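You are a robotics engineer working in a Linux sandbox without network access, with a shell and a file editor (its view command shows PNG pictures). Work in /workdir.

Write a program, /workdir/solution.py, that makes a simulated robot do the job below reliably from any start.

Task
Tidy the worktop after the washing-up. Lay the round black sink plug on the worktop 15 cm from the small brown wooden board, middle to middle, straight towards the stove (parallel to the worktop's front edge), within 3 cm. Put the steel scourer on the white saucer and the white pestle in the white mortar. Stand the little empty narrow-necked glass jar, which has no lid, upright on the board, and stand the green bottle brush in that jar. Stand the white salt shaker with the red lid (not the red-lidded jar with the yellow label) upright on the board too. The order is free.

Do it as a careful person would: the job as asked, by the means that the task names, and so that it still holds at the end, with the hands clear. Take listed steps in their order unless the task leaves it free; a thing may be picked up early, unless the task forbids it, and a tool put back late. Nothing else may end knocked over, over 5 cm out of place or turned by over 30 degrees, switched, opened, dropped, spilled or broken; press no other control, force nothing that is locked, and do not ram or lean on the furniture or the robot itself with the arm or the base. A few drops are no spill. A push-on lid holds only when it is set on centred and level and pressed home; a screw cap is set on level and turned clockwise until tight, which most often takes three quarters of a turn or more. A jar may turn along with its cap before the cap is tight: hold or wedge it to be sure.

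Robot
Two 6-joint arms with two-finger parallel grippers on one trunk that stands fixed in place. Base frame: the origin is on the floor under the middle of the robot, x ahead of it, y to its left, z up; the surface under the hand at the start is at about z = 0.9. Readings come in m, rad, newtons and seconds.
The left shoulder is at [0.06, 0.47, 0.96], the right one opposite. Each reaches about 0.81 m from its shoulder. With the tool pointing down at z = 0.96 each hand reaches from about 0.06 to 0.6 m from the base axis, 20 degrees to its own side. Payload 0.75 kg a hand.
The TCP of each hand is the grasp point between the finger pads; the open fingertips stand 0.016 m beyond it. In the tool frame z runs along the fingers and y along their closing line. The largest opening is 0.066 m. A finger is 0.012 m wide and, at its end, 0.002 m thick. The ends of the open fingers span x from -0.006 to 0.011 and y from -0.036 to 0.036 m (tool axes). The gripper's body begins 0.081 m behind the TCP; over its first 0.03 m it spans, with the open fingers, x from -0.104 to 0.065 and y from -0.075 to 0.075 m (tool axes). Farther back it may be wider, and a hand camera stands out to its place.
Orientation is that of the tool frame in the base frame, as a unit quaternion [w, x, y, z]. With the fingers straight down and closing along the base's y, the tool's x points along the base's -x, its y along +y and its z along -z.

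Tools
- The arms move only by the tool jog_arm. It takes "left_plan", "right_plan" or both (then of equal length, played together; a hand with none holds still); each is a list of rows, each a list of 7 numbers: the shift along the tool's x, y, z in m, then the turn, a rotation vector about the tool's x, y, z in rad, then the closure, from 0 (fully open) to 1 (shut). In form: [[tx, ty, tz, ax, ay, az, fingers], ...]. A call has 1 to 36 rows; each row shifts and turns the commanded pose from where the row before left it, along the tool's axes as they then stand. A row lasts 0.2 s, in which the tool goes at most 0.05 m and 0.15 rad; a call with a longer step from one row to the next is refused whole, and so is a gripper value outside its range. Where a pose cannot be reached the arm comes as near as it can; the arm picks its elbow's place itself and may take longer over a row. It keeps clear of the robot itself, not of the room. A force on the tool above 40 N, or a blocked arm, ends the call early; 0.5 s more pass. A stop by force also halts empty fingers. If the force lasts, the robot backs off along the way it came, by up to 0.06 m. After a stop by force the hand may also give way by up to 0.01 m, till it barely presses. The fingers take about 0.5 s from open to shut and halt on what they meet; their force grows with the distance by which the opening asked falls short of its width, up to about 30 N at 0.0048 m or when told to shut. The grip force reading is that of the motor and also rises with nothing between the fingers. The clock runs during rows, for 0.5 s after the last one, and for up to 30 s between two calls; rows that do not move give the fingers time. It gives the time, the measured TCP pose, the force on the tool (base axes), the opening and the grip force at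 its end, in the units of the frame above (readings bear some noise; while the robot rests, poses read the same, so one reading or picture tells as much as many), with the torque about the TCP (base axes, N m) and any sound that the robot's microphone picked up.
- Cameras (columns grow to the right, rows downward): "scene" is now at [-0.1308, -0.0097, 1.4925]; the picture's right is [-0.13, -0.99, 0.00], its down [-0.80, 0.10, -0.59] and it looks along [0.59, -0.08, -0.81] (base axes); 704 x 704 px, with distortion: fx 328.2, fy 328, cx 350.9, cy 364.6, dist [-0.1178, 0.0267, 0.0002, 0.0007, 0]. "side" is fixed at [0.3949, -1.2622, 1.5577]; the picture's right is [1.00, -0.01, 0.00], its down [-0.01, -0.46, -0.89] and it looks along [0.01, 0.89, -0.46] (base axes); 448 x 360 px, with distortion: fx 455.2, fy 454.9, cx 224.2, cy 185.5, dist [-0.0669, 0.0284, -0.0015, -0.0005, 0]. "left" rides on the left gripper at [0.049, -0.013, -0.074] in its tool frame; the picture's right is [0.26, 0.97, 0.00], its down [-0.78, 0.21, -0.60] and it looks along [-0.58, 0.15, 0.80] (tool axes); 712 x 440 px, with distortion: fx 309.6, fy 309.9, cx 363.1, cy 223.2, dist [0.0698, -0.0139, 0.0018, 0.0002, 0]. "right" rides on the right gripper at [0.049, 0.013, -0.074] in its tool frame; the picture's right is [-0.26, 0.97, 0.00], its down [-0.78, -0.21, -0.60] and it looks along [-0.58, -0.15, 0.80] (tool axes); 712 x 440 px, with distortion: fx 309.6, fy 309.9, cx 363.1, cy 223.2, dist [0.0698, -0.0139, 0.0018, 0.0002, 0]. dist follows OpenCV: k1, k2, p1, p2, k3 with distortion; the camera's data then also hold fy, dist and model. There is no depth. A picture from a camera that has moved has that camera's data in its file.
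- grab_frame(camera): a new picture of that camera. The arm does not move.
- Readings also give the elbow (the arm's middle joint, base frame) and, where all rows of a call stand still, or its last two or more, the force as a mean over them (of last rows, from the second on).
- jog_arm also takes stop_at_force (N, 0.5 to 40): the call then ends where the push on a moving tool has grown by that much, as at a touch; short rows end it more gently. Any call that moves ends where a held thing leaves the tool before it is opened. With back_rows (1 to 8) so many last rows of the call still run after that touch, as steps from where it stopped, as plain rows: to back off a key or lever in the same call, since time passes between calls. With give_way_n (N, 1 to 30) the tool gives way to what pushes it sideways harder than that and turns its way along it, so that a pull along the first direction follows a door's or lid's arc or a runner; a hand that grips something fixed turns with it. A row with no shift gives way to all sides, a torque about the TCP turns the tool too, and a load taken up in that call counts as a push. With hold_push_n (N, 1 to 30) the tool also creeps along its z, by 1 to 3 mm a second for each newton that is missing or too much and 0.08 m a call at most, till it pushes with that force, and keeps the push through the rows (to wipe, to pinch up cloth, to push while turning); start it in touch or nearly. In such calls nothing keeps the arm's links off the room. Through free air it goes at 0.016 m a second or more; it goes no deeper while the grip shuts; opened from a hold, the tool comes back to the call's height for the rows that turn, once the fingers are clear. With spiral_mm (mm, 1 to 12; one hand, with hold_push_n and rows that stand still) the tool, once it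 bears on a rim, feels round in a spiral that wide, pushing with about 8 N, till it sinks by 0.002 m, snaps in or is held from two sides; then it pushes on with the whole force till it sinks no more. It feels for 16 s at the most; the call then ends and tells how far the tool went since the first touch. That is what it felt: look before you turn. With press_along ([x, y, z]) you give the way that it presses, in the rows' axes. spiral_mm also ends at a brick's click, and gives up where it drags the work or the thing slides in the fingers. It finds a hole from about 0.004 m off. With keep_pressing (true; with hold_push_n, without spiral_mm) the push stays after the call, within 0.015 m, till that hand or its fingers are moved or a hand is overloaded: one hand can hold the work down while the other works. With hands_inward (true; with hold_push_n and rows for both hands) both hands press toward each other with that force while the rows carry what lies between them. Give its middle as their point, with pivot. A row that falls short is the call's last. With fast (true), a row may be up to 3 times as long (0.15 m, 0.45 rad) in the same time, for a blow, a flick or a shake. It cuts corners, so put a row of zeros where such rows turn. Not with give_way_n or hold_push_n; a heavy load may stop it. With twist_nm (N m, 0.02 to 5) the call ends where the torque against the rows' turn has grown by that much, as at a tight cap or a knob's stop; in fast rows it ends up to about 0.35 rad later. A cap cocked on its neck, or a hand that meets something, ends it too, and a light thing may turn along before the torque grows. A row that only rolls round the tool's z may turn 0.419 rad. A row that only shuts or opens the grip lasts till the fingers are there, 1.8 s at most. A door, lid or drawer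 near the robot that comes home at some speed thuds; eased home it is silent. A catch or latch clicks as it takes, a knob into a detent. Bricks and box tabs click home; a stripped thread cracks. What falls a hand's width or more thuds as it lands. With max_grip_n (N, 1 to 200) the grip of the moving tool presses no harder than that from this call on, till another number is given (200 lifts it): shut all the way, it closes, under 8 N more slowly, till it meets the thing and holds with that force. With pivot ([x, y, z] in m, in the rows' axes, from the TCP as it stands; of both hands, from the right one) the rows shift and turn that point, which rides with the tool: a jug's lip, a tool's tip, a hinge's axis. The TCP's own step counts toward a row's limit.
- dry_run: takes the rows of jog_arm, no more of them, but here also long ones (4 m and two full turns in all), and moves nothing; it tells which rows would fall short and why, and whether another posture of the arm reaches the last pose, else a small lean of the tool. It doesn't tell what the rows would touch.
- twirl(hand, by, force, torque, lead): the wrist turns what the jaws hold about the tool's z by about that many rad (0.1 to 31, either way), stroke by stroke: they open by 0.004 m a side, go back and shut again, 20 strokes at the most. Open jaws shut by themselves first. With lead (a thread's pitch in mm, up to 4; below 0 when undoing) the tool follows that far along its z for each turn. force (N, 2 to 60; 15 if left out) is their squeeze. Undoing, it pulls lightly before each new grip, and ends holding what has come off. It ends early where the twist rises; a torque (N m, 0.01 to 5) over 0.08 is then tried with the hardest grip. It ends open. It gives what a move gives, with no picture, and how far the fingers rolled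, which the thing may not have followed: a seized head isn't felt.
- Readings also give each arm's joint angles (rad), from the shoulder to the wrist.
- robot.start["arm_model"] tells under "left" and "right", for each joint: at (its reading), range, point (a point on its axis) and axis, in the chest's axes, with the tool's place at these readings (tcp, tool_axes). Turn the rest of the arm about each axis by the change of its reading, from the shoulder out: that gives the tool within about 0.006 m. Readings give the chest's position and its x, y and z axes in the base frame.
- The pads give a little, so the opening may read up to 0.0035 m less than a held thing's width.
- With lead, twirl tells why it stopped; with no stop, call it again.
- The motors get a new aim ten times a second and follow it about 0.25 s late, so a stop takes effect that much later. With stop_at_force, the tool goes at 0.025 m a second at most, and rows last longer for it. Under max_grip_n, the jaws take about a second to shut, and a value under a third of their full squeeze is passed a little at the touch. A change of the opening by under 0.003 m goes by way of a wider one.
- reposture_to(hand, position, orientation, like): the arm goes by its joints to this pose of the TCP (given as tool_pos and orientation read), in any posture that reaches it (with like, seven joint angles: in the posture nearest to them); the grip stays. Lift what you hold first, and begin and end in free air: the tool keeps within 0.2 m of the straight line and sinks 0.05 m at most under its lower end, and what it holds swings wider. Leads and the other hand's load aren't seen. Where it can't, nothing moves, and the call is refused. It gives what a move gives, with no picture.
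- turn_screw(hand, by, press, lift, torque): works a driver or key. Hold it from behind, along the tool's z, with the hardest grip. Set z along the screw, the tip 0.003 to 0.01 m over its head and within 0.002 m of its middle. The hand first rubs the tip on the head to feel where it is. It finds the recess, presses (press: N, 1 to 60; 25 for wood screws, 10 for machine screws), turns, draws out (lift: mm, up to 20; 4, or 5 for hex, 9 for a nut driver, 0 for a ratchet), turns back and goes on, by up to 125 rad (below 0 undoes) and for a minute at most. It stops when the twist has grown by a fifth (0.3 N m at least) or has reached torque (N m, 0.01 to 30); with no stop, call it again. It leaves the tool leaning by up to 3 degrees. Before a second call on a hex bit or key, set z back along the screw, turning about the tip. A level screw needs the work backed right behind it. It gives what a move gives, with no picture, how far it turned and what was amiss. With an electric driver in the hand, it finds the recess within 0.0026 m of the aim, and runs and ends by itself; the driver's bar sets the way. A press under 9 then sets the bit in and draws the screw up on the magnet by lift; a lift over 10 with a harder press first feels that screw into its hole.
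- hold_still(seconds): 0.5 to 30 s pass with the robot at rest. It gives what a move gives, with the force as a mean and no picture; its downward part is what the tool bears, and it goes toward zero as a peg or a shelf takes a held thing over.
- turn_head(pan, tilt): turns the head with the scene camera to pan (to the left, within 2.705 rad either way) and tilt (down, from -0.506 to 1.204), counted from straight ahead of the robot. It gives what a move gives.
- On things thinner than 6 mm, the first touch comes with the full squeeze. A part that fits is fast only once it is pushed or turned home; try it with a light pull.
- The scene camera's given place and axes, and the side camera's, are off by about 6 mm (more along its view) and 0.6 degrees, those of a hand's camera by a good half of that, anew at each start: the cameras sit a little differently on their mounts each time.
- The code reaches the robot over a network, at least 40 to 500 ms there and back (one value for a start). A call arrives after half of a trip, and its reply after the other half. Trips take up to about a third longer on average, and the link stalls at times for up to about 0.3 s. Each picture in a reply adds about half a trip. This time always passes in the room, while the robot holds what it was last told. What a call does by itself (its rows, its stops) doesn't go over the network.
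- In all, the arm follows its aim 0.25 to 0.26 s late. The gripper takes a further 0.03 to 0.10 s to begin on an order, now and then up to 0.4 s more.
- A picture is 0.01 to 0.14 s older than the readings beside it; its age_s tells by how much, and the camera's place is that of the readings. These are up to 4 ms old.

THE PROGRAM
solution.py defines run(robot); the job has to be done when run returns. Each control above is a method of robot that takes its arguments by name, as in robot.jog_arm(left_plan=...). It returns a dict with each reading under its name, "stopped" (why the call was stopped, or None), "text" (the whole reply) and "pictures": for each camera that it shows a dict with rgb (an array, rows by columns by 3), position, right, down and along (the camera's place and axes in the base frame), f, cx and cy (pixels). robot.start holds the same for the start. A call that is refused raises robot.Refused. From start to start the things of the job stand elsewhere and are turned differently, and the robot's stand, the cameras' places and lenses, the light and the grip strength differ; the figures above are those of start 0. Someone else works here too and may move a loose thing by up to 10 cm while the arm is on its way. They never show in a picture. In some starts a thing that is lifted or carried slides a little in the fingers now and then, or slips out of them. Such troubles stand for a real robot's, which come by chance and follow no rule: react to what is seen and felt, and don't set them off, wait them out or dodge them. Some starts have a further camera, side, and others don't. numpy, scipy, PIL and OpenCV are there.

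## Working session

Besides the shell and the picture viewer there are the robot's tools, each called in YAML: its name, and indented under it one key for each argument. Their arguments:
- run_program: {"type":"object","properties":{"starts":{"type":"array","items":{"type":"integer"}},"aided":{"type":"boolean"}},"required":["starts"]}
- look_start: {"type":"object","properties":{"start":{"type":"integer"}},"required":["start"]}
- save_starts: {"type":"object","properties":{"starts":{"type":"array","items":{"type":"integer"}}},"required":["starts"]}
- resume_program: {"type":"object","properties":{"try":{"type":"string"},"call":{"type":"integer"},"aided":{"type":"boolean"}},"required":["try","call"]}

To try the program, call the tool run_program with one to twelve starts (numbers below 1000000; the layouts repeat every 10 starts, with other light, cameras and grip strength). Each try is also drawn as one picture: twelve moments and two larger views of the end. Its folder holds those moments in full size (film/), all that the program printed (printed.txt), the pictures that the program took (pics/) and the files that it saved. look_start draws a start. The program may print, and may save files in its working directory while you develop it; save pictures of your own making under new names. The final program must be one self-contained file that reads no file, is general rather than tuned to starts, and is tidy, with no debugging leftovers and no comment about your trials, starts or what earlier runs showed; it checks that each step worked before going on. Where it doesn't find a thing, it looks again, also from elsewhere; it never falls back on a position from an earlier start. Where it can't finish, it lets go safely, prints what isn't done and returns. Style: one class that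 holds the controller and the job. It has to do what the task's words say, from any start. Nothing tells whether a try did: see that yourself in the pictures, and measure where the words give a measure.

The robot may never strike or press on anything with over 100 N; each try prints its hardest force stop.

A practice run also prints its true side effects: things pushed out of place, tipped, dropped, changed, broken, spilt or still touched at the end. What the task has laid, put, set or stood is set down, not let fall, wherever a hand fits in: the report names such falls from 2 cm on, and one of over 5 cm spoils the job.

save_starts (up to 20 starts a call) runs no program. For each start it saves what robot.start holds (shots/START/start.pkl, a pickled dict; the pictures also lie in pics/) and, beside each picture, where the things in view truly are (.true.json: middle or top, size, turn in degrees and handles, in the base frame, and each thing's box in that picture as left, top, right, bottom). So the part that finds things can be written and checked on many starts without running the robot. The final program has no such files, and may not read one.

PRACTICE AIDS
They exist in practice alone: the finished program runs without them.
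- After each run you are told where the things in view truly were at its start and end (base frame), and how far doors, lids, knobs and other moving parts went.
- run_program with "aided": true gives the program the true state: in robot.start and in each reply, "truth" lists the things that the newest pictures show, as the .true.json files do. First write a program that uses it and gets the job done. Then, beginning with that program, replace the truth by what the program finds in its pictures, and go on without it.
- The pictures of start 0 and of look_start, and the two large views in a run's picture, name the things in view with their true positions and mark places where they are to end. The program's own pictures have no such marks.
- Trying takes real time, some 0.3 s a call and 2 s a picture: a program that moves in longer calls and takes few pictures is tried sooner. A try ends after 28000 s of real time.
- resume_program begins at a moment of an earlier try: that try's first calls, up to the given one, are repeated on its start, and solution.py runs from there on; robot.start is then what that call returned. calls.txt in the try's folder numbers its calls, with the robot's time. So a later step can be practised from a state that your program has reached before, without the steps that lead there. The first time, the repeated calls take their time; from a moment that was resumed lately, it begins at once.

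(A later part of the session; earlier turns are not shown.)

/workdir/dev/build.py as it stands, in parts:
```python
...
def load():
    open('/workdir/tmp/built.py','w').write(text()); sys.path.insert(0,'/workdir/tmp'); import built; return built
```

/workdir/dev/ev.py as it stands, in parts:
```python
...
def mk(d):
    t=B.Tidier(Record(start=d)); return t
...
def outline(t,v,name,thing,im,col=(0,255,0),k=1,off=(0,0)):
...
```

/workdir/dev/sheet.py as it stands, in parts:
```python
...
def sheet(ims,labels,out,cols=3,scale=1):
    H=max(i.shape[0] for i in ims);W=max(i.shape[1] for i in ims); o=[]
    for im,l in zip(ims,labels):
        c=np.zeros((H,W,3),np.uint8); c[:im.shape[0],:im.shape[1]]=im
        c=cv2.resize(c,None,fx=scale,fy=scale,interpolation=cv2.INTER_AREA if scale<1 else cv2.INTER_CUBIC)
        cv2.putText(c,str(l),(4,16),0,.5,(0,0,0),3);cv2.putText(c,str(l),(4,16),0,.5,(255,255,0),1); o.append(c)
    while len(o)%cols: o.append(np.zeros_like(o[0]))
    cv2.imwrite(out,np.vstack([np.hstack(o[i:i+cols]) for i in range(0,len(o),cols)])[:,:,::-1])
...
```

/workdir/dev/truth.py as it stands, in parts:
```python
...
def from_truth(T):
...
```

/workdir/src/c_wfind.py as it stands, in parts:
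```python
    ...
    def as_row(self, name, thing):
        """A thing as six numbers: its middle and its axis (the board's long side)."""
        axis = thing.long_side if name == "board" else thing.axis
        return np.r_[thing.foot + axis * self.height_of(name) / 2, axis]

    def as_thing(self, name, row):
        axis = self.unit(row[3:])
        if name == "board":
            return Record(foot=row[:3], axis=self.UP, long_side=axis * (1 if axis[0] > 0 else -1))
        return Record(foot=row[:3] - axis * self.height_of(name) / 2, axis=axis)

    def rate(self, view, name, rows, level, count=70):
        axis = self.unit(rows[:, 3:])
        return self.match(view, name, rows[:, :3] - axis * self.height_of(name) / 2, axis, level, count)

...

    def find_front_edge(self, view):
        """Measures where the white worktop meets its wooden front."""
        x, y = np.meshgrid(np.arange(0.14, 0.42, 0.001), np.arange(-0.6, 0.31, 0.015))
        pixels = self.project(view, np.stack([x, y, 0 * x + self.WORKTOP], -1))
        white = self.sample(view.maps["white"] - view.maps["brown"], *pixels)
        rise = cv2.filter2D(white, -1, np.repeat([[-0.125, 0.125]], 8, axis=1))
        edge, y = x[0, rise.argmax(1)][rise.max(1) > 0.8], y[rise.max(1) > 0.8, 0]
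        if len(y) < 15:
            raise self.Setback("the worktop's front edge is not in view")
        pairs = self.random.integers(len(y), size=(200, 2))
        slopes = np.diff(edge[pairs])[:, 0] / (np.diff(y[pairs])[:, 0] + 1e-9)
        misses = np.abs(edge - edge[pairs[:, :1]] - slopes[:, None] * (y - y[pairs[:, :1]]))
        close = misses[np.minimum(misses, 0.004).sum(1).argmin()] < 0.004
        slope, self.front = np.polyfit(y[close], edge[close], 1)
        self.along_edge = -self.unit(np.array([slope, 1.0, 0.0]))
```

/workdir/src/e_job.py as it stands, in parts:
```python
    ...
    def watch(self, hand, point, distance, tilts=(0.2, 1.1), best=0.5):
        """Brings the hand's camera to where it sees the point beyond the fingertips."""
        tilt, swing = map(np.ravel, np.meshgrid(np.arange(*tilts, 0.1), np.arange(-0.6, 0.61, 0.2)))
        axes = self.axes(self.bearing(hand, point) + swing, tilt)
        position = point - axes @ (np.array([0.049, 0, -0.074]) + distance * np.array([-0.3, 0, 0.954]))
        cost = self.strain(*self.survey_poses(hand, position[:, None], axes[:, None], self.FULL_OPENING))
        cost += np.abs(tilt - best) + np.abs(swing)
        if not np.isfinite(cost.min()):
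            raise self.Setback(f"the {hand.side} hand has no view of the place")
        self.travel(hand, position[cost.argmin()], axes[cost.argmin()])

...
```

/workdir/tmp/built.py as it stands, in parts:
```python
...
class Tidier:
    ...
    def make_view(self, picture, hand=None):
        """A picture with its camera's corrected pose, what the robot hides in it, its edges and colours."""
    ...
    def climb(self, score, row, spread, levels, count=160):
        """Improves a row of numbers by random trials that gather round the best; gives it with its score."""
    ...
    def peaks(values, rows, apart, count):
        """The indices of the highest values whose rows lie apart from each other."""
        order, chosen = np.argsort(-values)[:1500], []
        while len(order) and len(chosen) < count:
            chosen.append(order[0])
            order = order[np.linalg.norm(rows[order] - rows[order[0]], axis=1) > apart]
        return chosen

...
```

View /workdir/tmp/s.png

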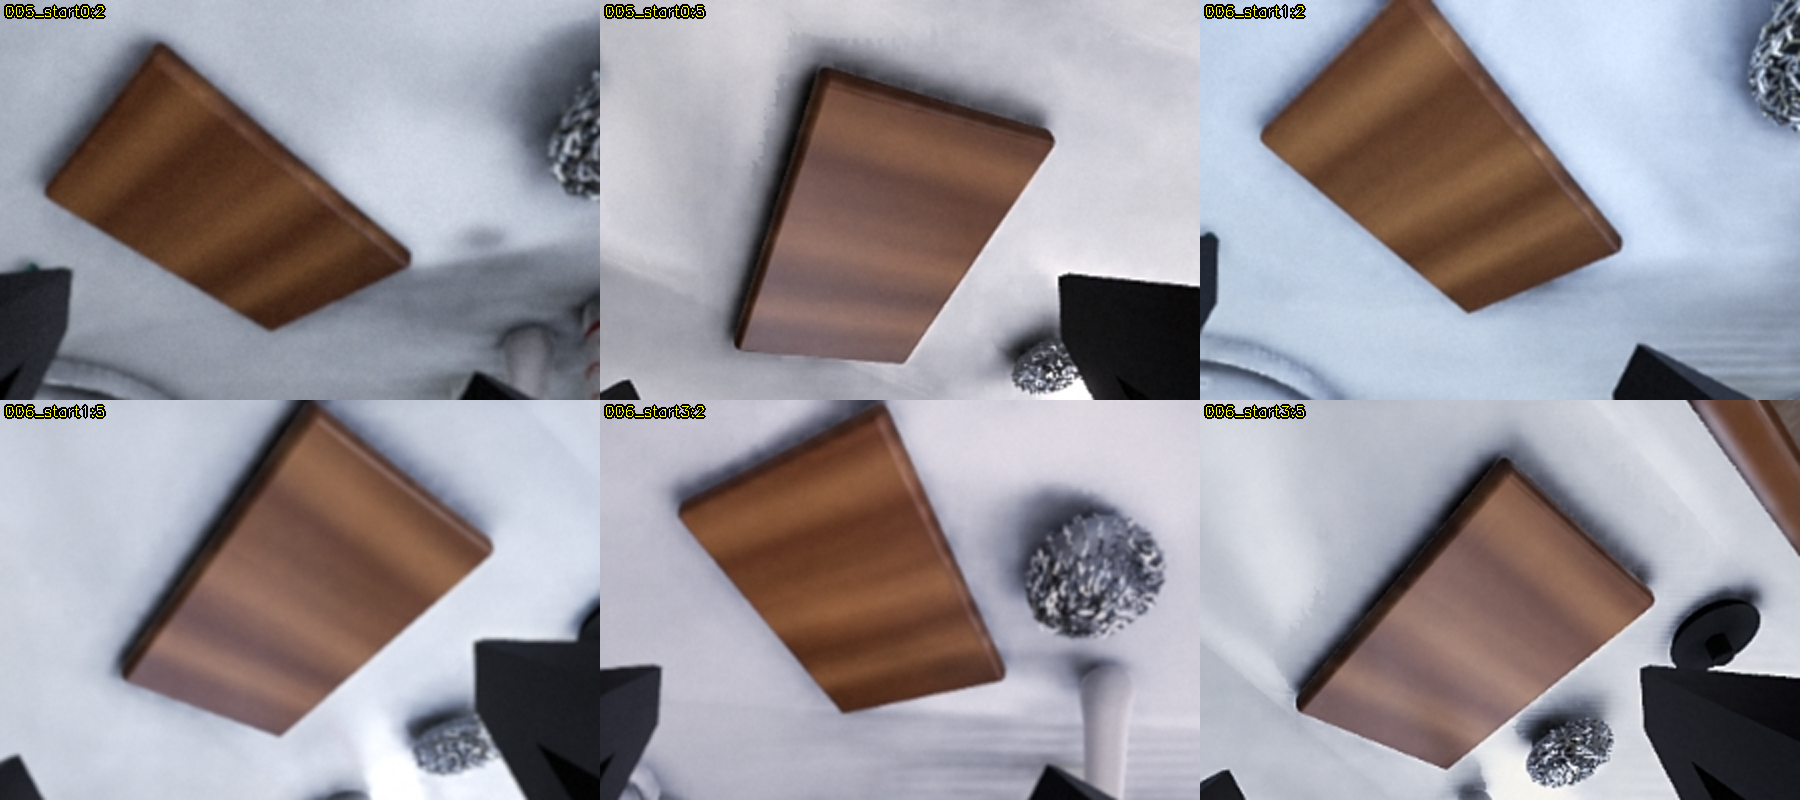

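```bash
cd /workdir && python3 - <<'E'
p='src/c_wfind.py'; s=open(p).read()
a=s.index('    def find_front_edge')
s=s[:a]+'''    def refit(self, view, name, thing, reach, depth=0.004, turning=0.0):
        """The best match of a thing near its place, with its score; depth is the doubt about its height."""
        start = self.as_row(name, thing)
        near = np.linalg.norm(start[:3] - view.position) < 0.3
        spread = np.array([reach / 2, reach / 2, depth, turning, turning, 0])

        def rating(rows, level):
            return self.rate(view, name, rows, level) * (1 - 0.02 * ((rows[:, 2] - start[2]) / (depth + 1e-9)) ** 2)

        rows = start + self.random.uniform(-2, 2, (int(600 + 2e6 * reach ** 2), 6)) * spread * (1, 1, 0.5, 1, 1, 0)
        rows[0] = start
        levels = (2, 2, 2, 1, 1, 1, 1) if near else (1, 1, 1, 0, 0, 0)
        fits = [self.climb(rating, rows[i], np.minimum(spread, (0.003, 0.003, 0.003, 0.03, 0.03, 0)), levels, 100)
                for i in self.peaks(rating(rows, levels[0]), rows[:, :3], 0.008, 3)]
        row, score = max(fits, key=lambda fit: fit[1])
        return self.as_thing(name, row), score

'''+s[a:]
open(p,'w').write(s)
p='src/e_job.py'; s=open(p).read()
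s=s.replace("np.array([-0.3, 0, 0.954])","np.array([-0.33, 0, 0.944])")
open(p,'w').write(s)
E
cat > dev/t12.py <<'E'
from ev import *
CAL=pickle.load(open('tmp/cal.pkl','rb')); ims=[];lab=[]
want=sys.argv[1].split(',')
for f in sorted(glob.glob('/workdir/runs/00[56]*/log.pkl')):
    L=pickle.load(open(f,'rb')); t=mk(L[0][1]); k=0
    for i,e in enumerate(L):
        if not e[0].startswith('examine'): continue
        name=e[0][8:]
        if name not in want: continue
        k+=1
        if k>3: continue
        t.reading=e[2]; c=e[1]; h=t.hands[c['camera']]; h.mount,h.wrist_errors,_=CAL[f,h.side]; th,fr=from_truth(e[3])
        v=t.make_view(c,h); g=Record(foot=th[name].foot+(.008,-.008,0),axis=th[name].axis); t0=time.time()
        r,sc=t.refit(v,name,g,.025,turning=.03*(name=='brush')); im=c['rgb'].copy(); outline(t,v,name,r,im,(255,0,0))
        s='%s %d %s %s %.2f %.1fs'%(f[-11:-8],i,h.side[0],((r.foot-th[name].foot)*1000).round(1),sc,time.time()-t0); print(name,s); ims.append(im[:,110:610]); lab.append(s)
sheet(ims,lab,'tmp/s.png',4,.95)
E
python3 dev/t12.py shaker,jar
```

```text
shaker rt1 12 l [6.8 0.1 0.3] 0.45 0.1s
shaker rt1 13 l [ 8.   0.2 -1.2] 0.51 0.1s
shaker t19 12 l [ 6.4 10.6 12.8] 0.40 0.1s
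shaker t19 13 l [ 6.  11.  12.6] 0.39 0.1s
shaker rt7 12 l [-1.4  1.4 -1.3] 0.59 0.1s
shaker rt7 13 l [-1.5  0.8 -1.6] 0.60 0.1s
jar rt7 14 l [ 2.7  0.7 -0.6] 0.37 0.1s
```

View /workdir/tmp/s.png

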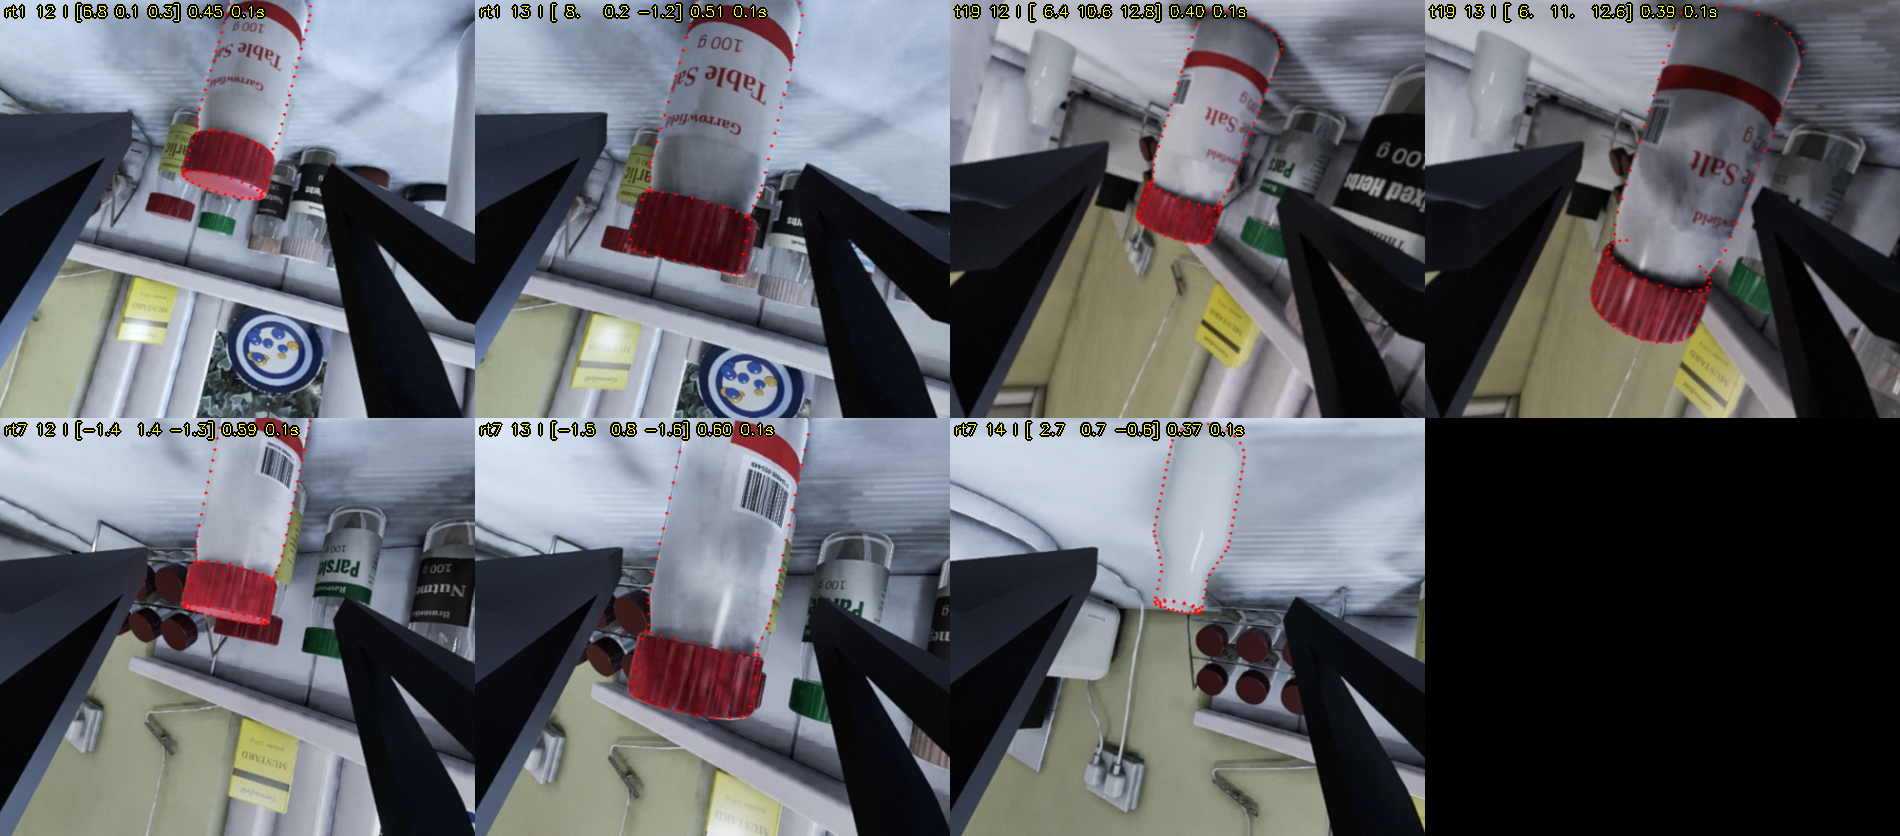

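```bash
cd /workdir && sed -i 's/reach, depth=0.004/reach, depth=0.007/' src/c_wfind.py && sed -i 's/im\[:,110:610\]/im[:330,130:590]/; s/if k>3: continue/if k>4: continue/' dev/t12.py && python3 dev/t12.py pestle,brush
```

```text
pestle rt0 55 r [-1.6  9.  -3.6] 0.77 0.1s
pestle rt0 56 r [-1.4  9.9 -5.6] 0.73 0.1s
pestle rt0 57 r [-1.5  8.7 -1.2] 0.59 0.1s
pestle rt0 63 l [ 4.4 -2.9 -3.7] 0.59 0.1s
pestle rt1 10 l [ 9.7 -4.3 -9.3] 0.68 0.1s
pestle rt1 11 l [ 5.6 -3.8 -8.2] 0.61 0.1s
brush rt1 16 r [-0.7  3.1 -3.9] 0.38 0.0s
brush rt1 17 r [  0.2  -7.6 -10.6] 0.49 0.0s
pestle t19 10 l [ 8.2  3.2 -3.4] 0.68 0.1s
pestle t19 11 l [7.5 5.  1. ] 0.67 0.1s
brush t19 16 r [ 0.3  2.5 -3.2] 0.45 0.0s
brush t19 17 r [ 0.1 -5.4 -8.7] 0.46 0.0s
pestle rt3 10 l [ 9.5 -3.8 -7.4] 0.57 0.1s
pestle rt3 11 l [11.1 -6.2 -6.1] 0.59 0.1s
brush rt3 12 r [ 6.5 -7.5 -7.2] 0.59 0.0s
brush rt3 13 r [  4.6 -12.9  -6.9] 0.60 0.0s
pestle rt7 10 l [ 9.7 -2.4 -3.7] 0.77 0.1s
pestle rt7 11 l [ 4.  -0.2 -1.5] 0.77 0.1s
brush rt7 16 r [ 5.2 -9.5 -4.7] 0.49 0.0s
brush rt7 17 r [  3.7 -10.3  -7.9] 0.56 0.0s
```

View /workdir/tmp/s.png

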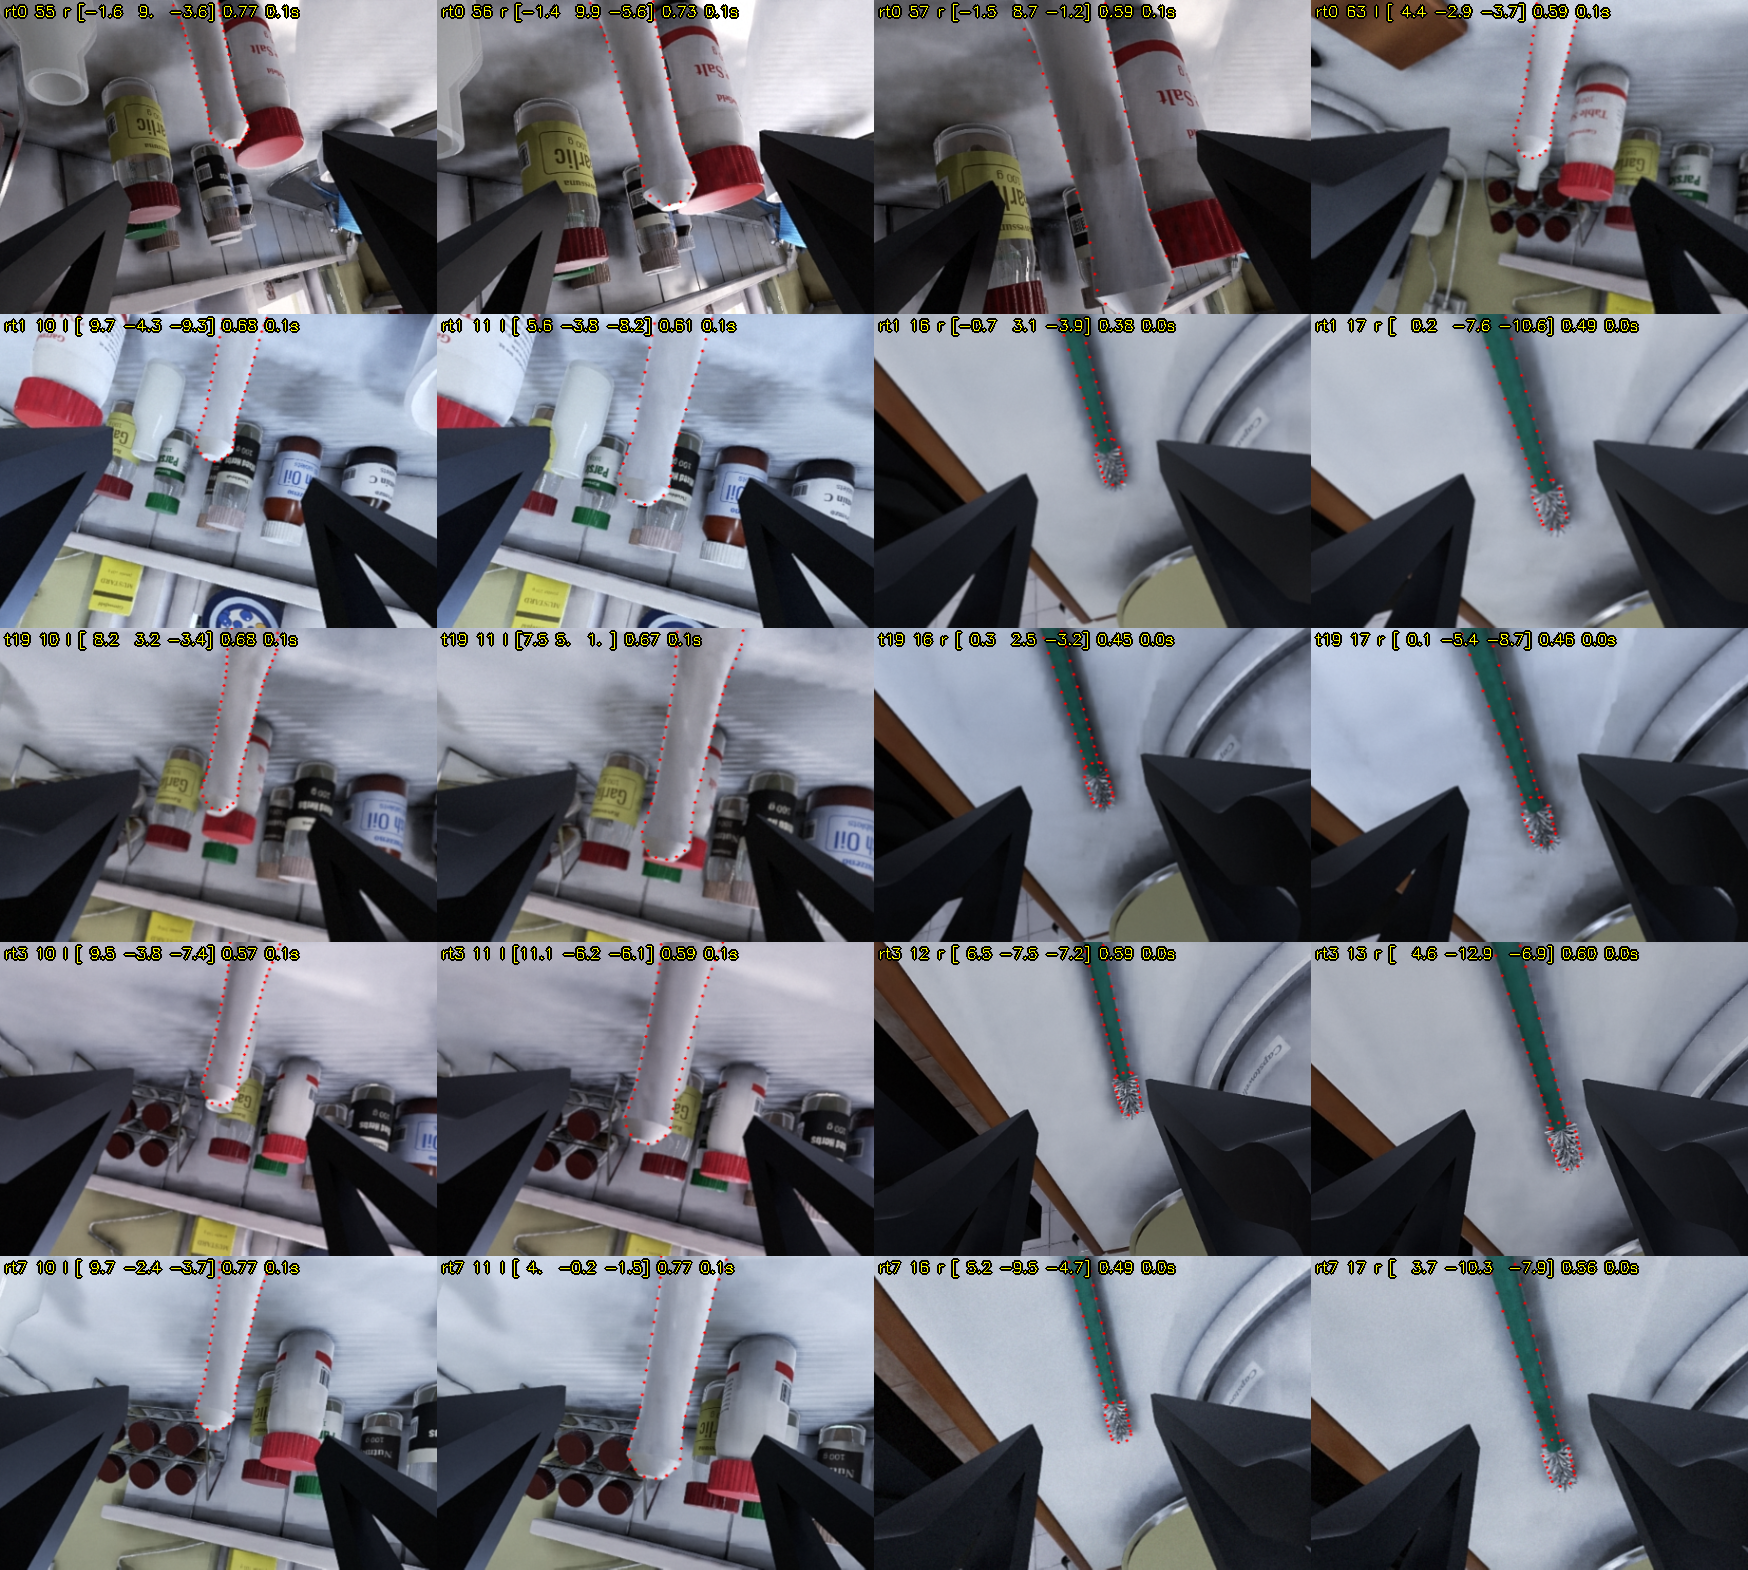

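```bash
cd /workdir && sed -i 's/im\[:330,130:590\]/im[:260,160:560]/; s/if k>4: continue/if k>6: continue/' dev/t12.py && python3 dev/t12.py plug,scourer >/dev/null
```

```text
(no output)
```

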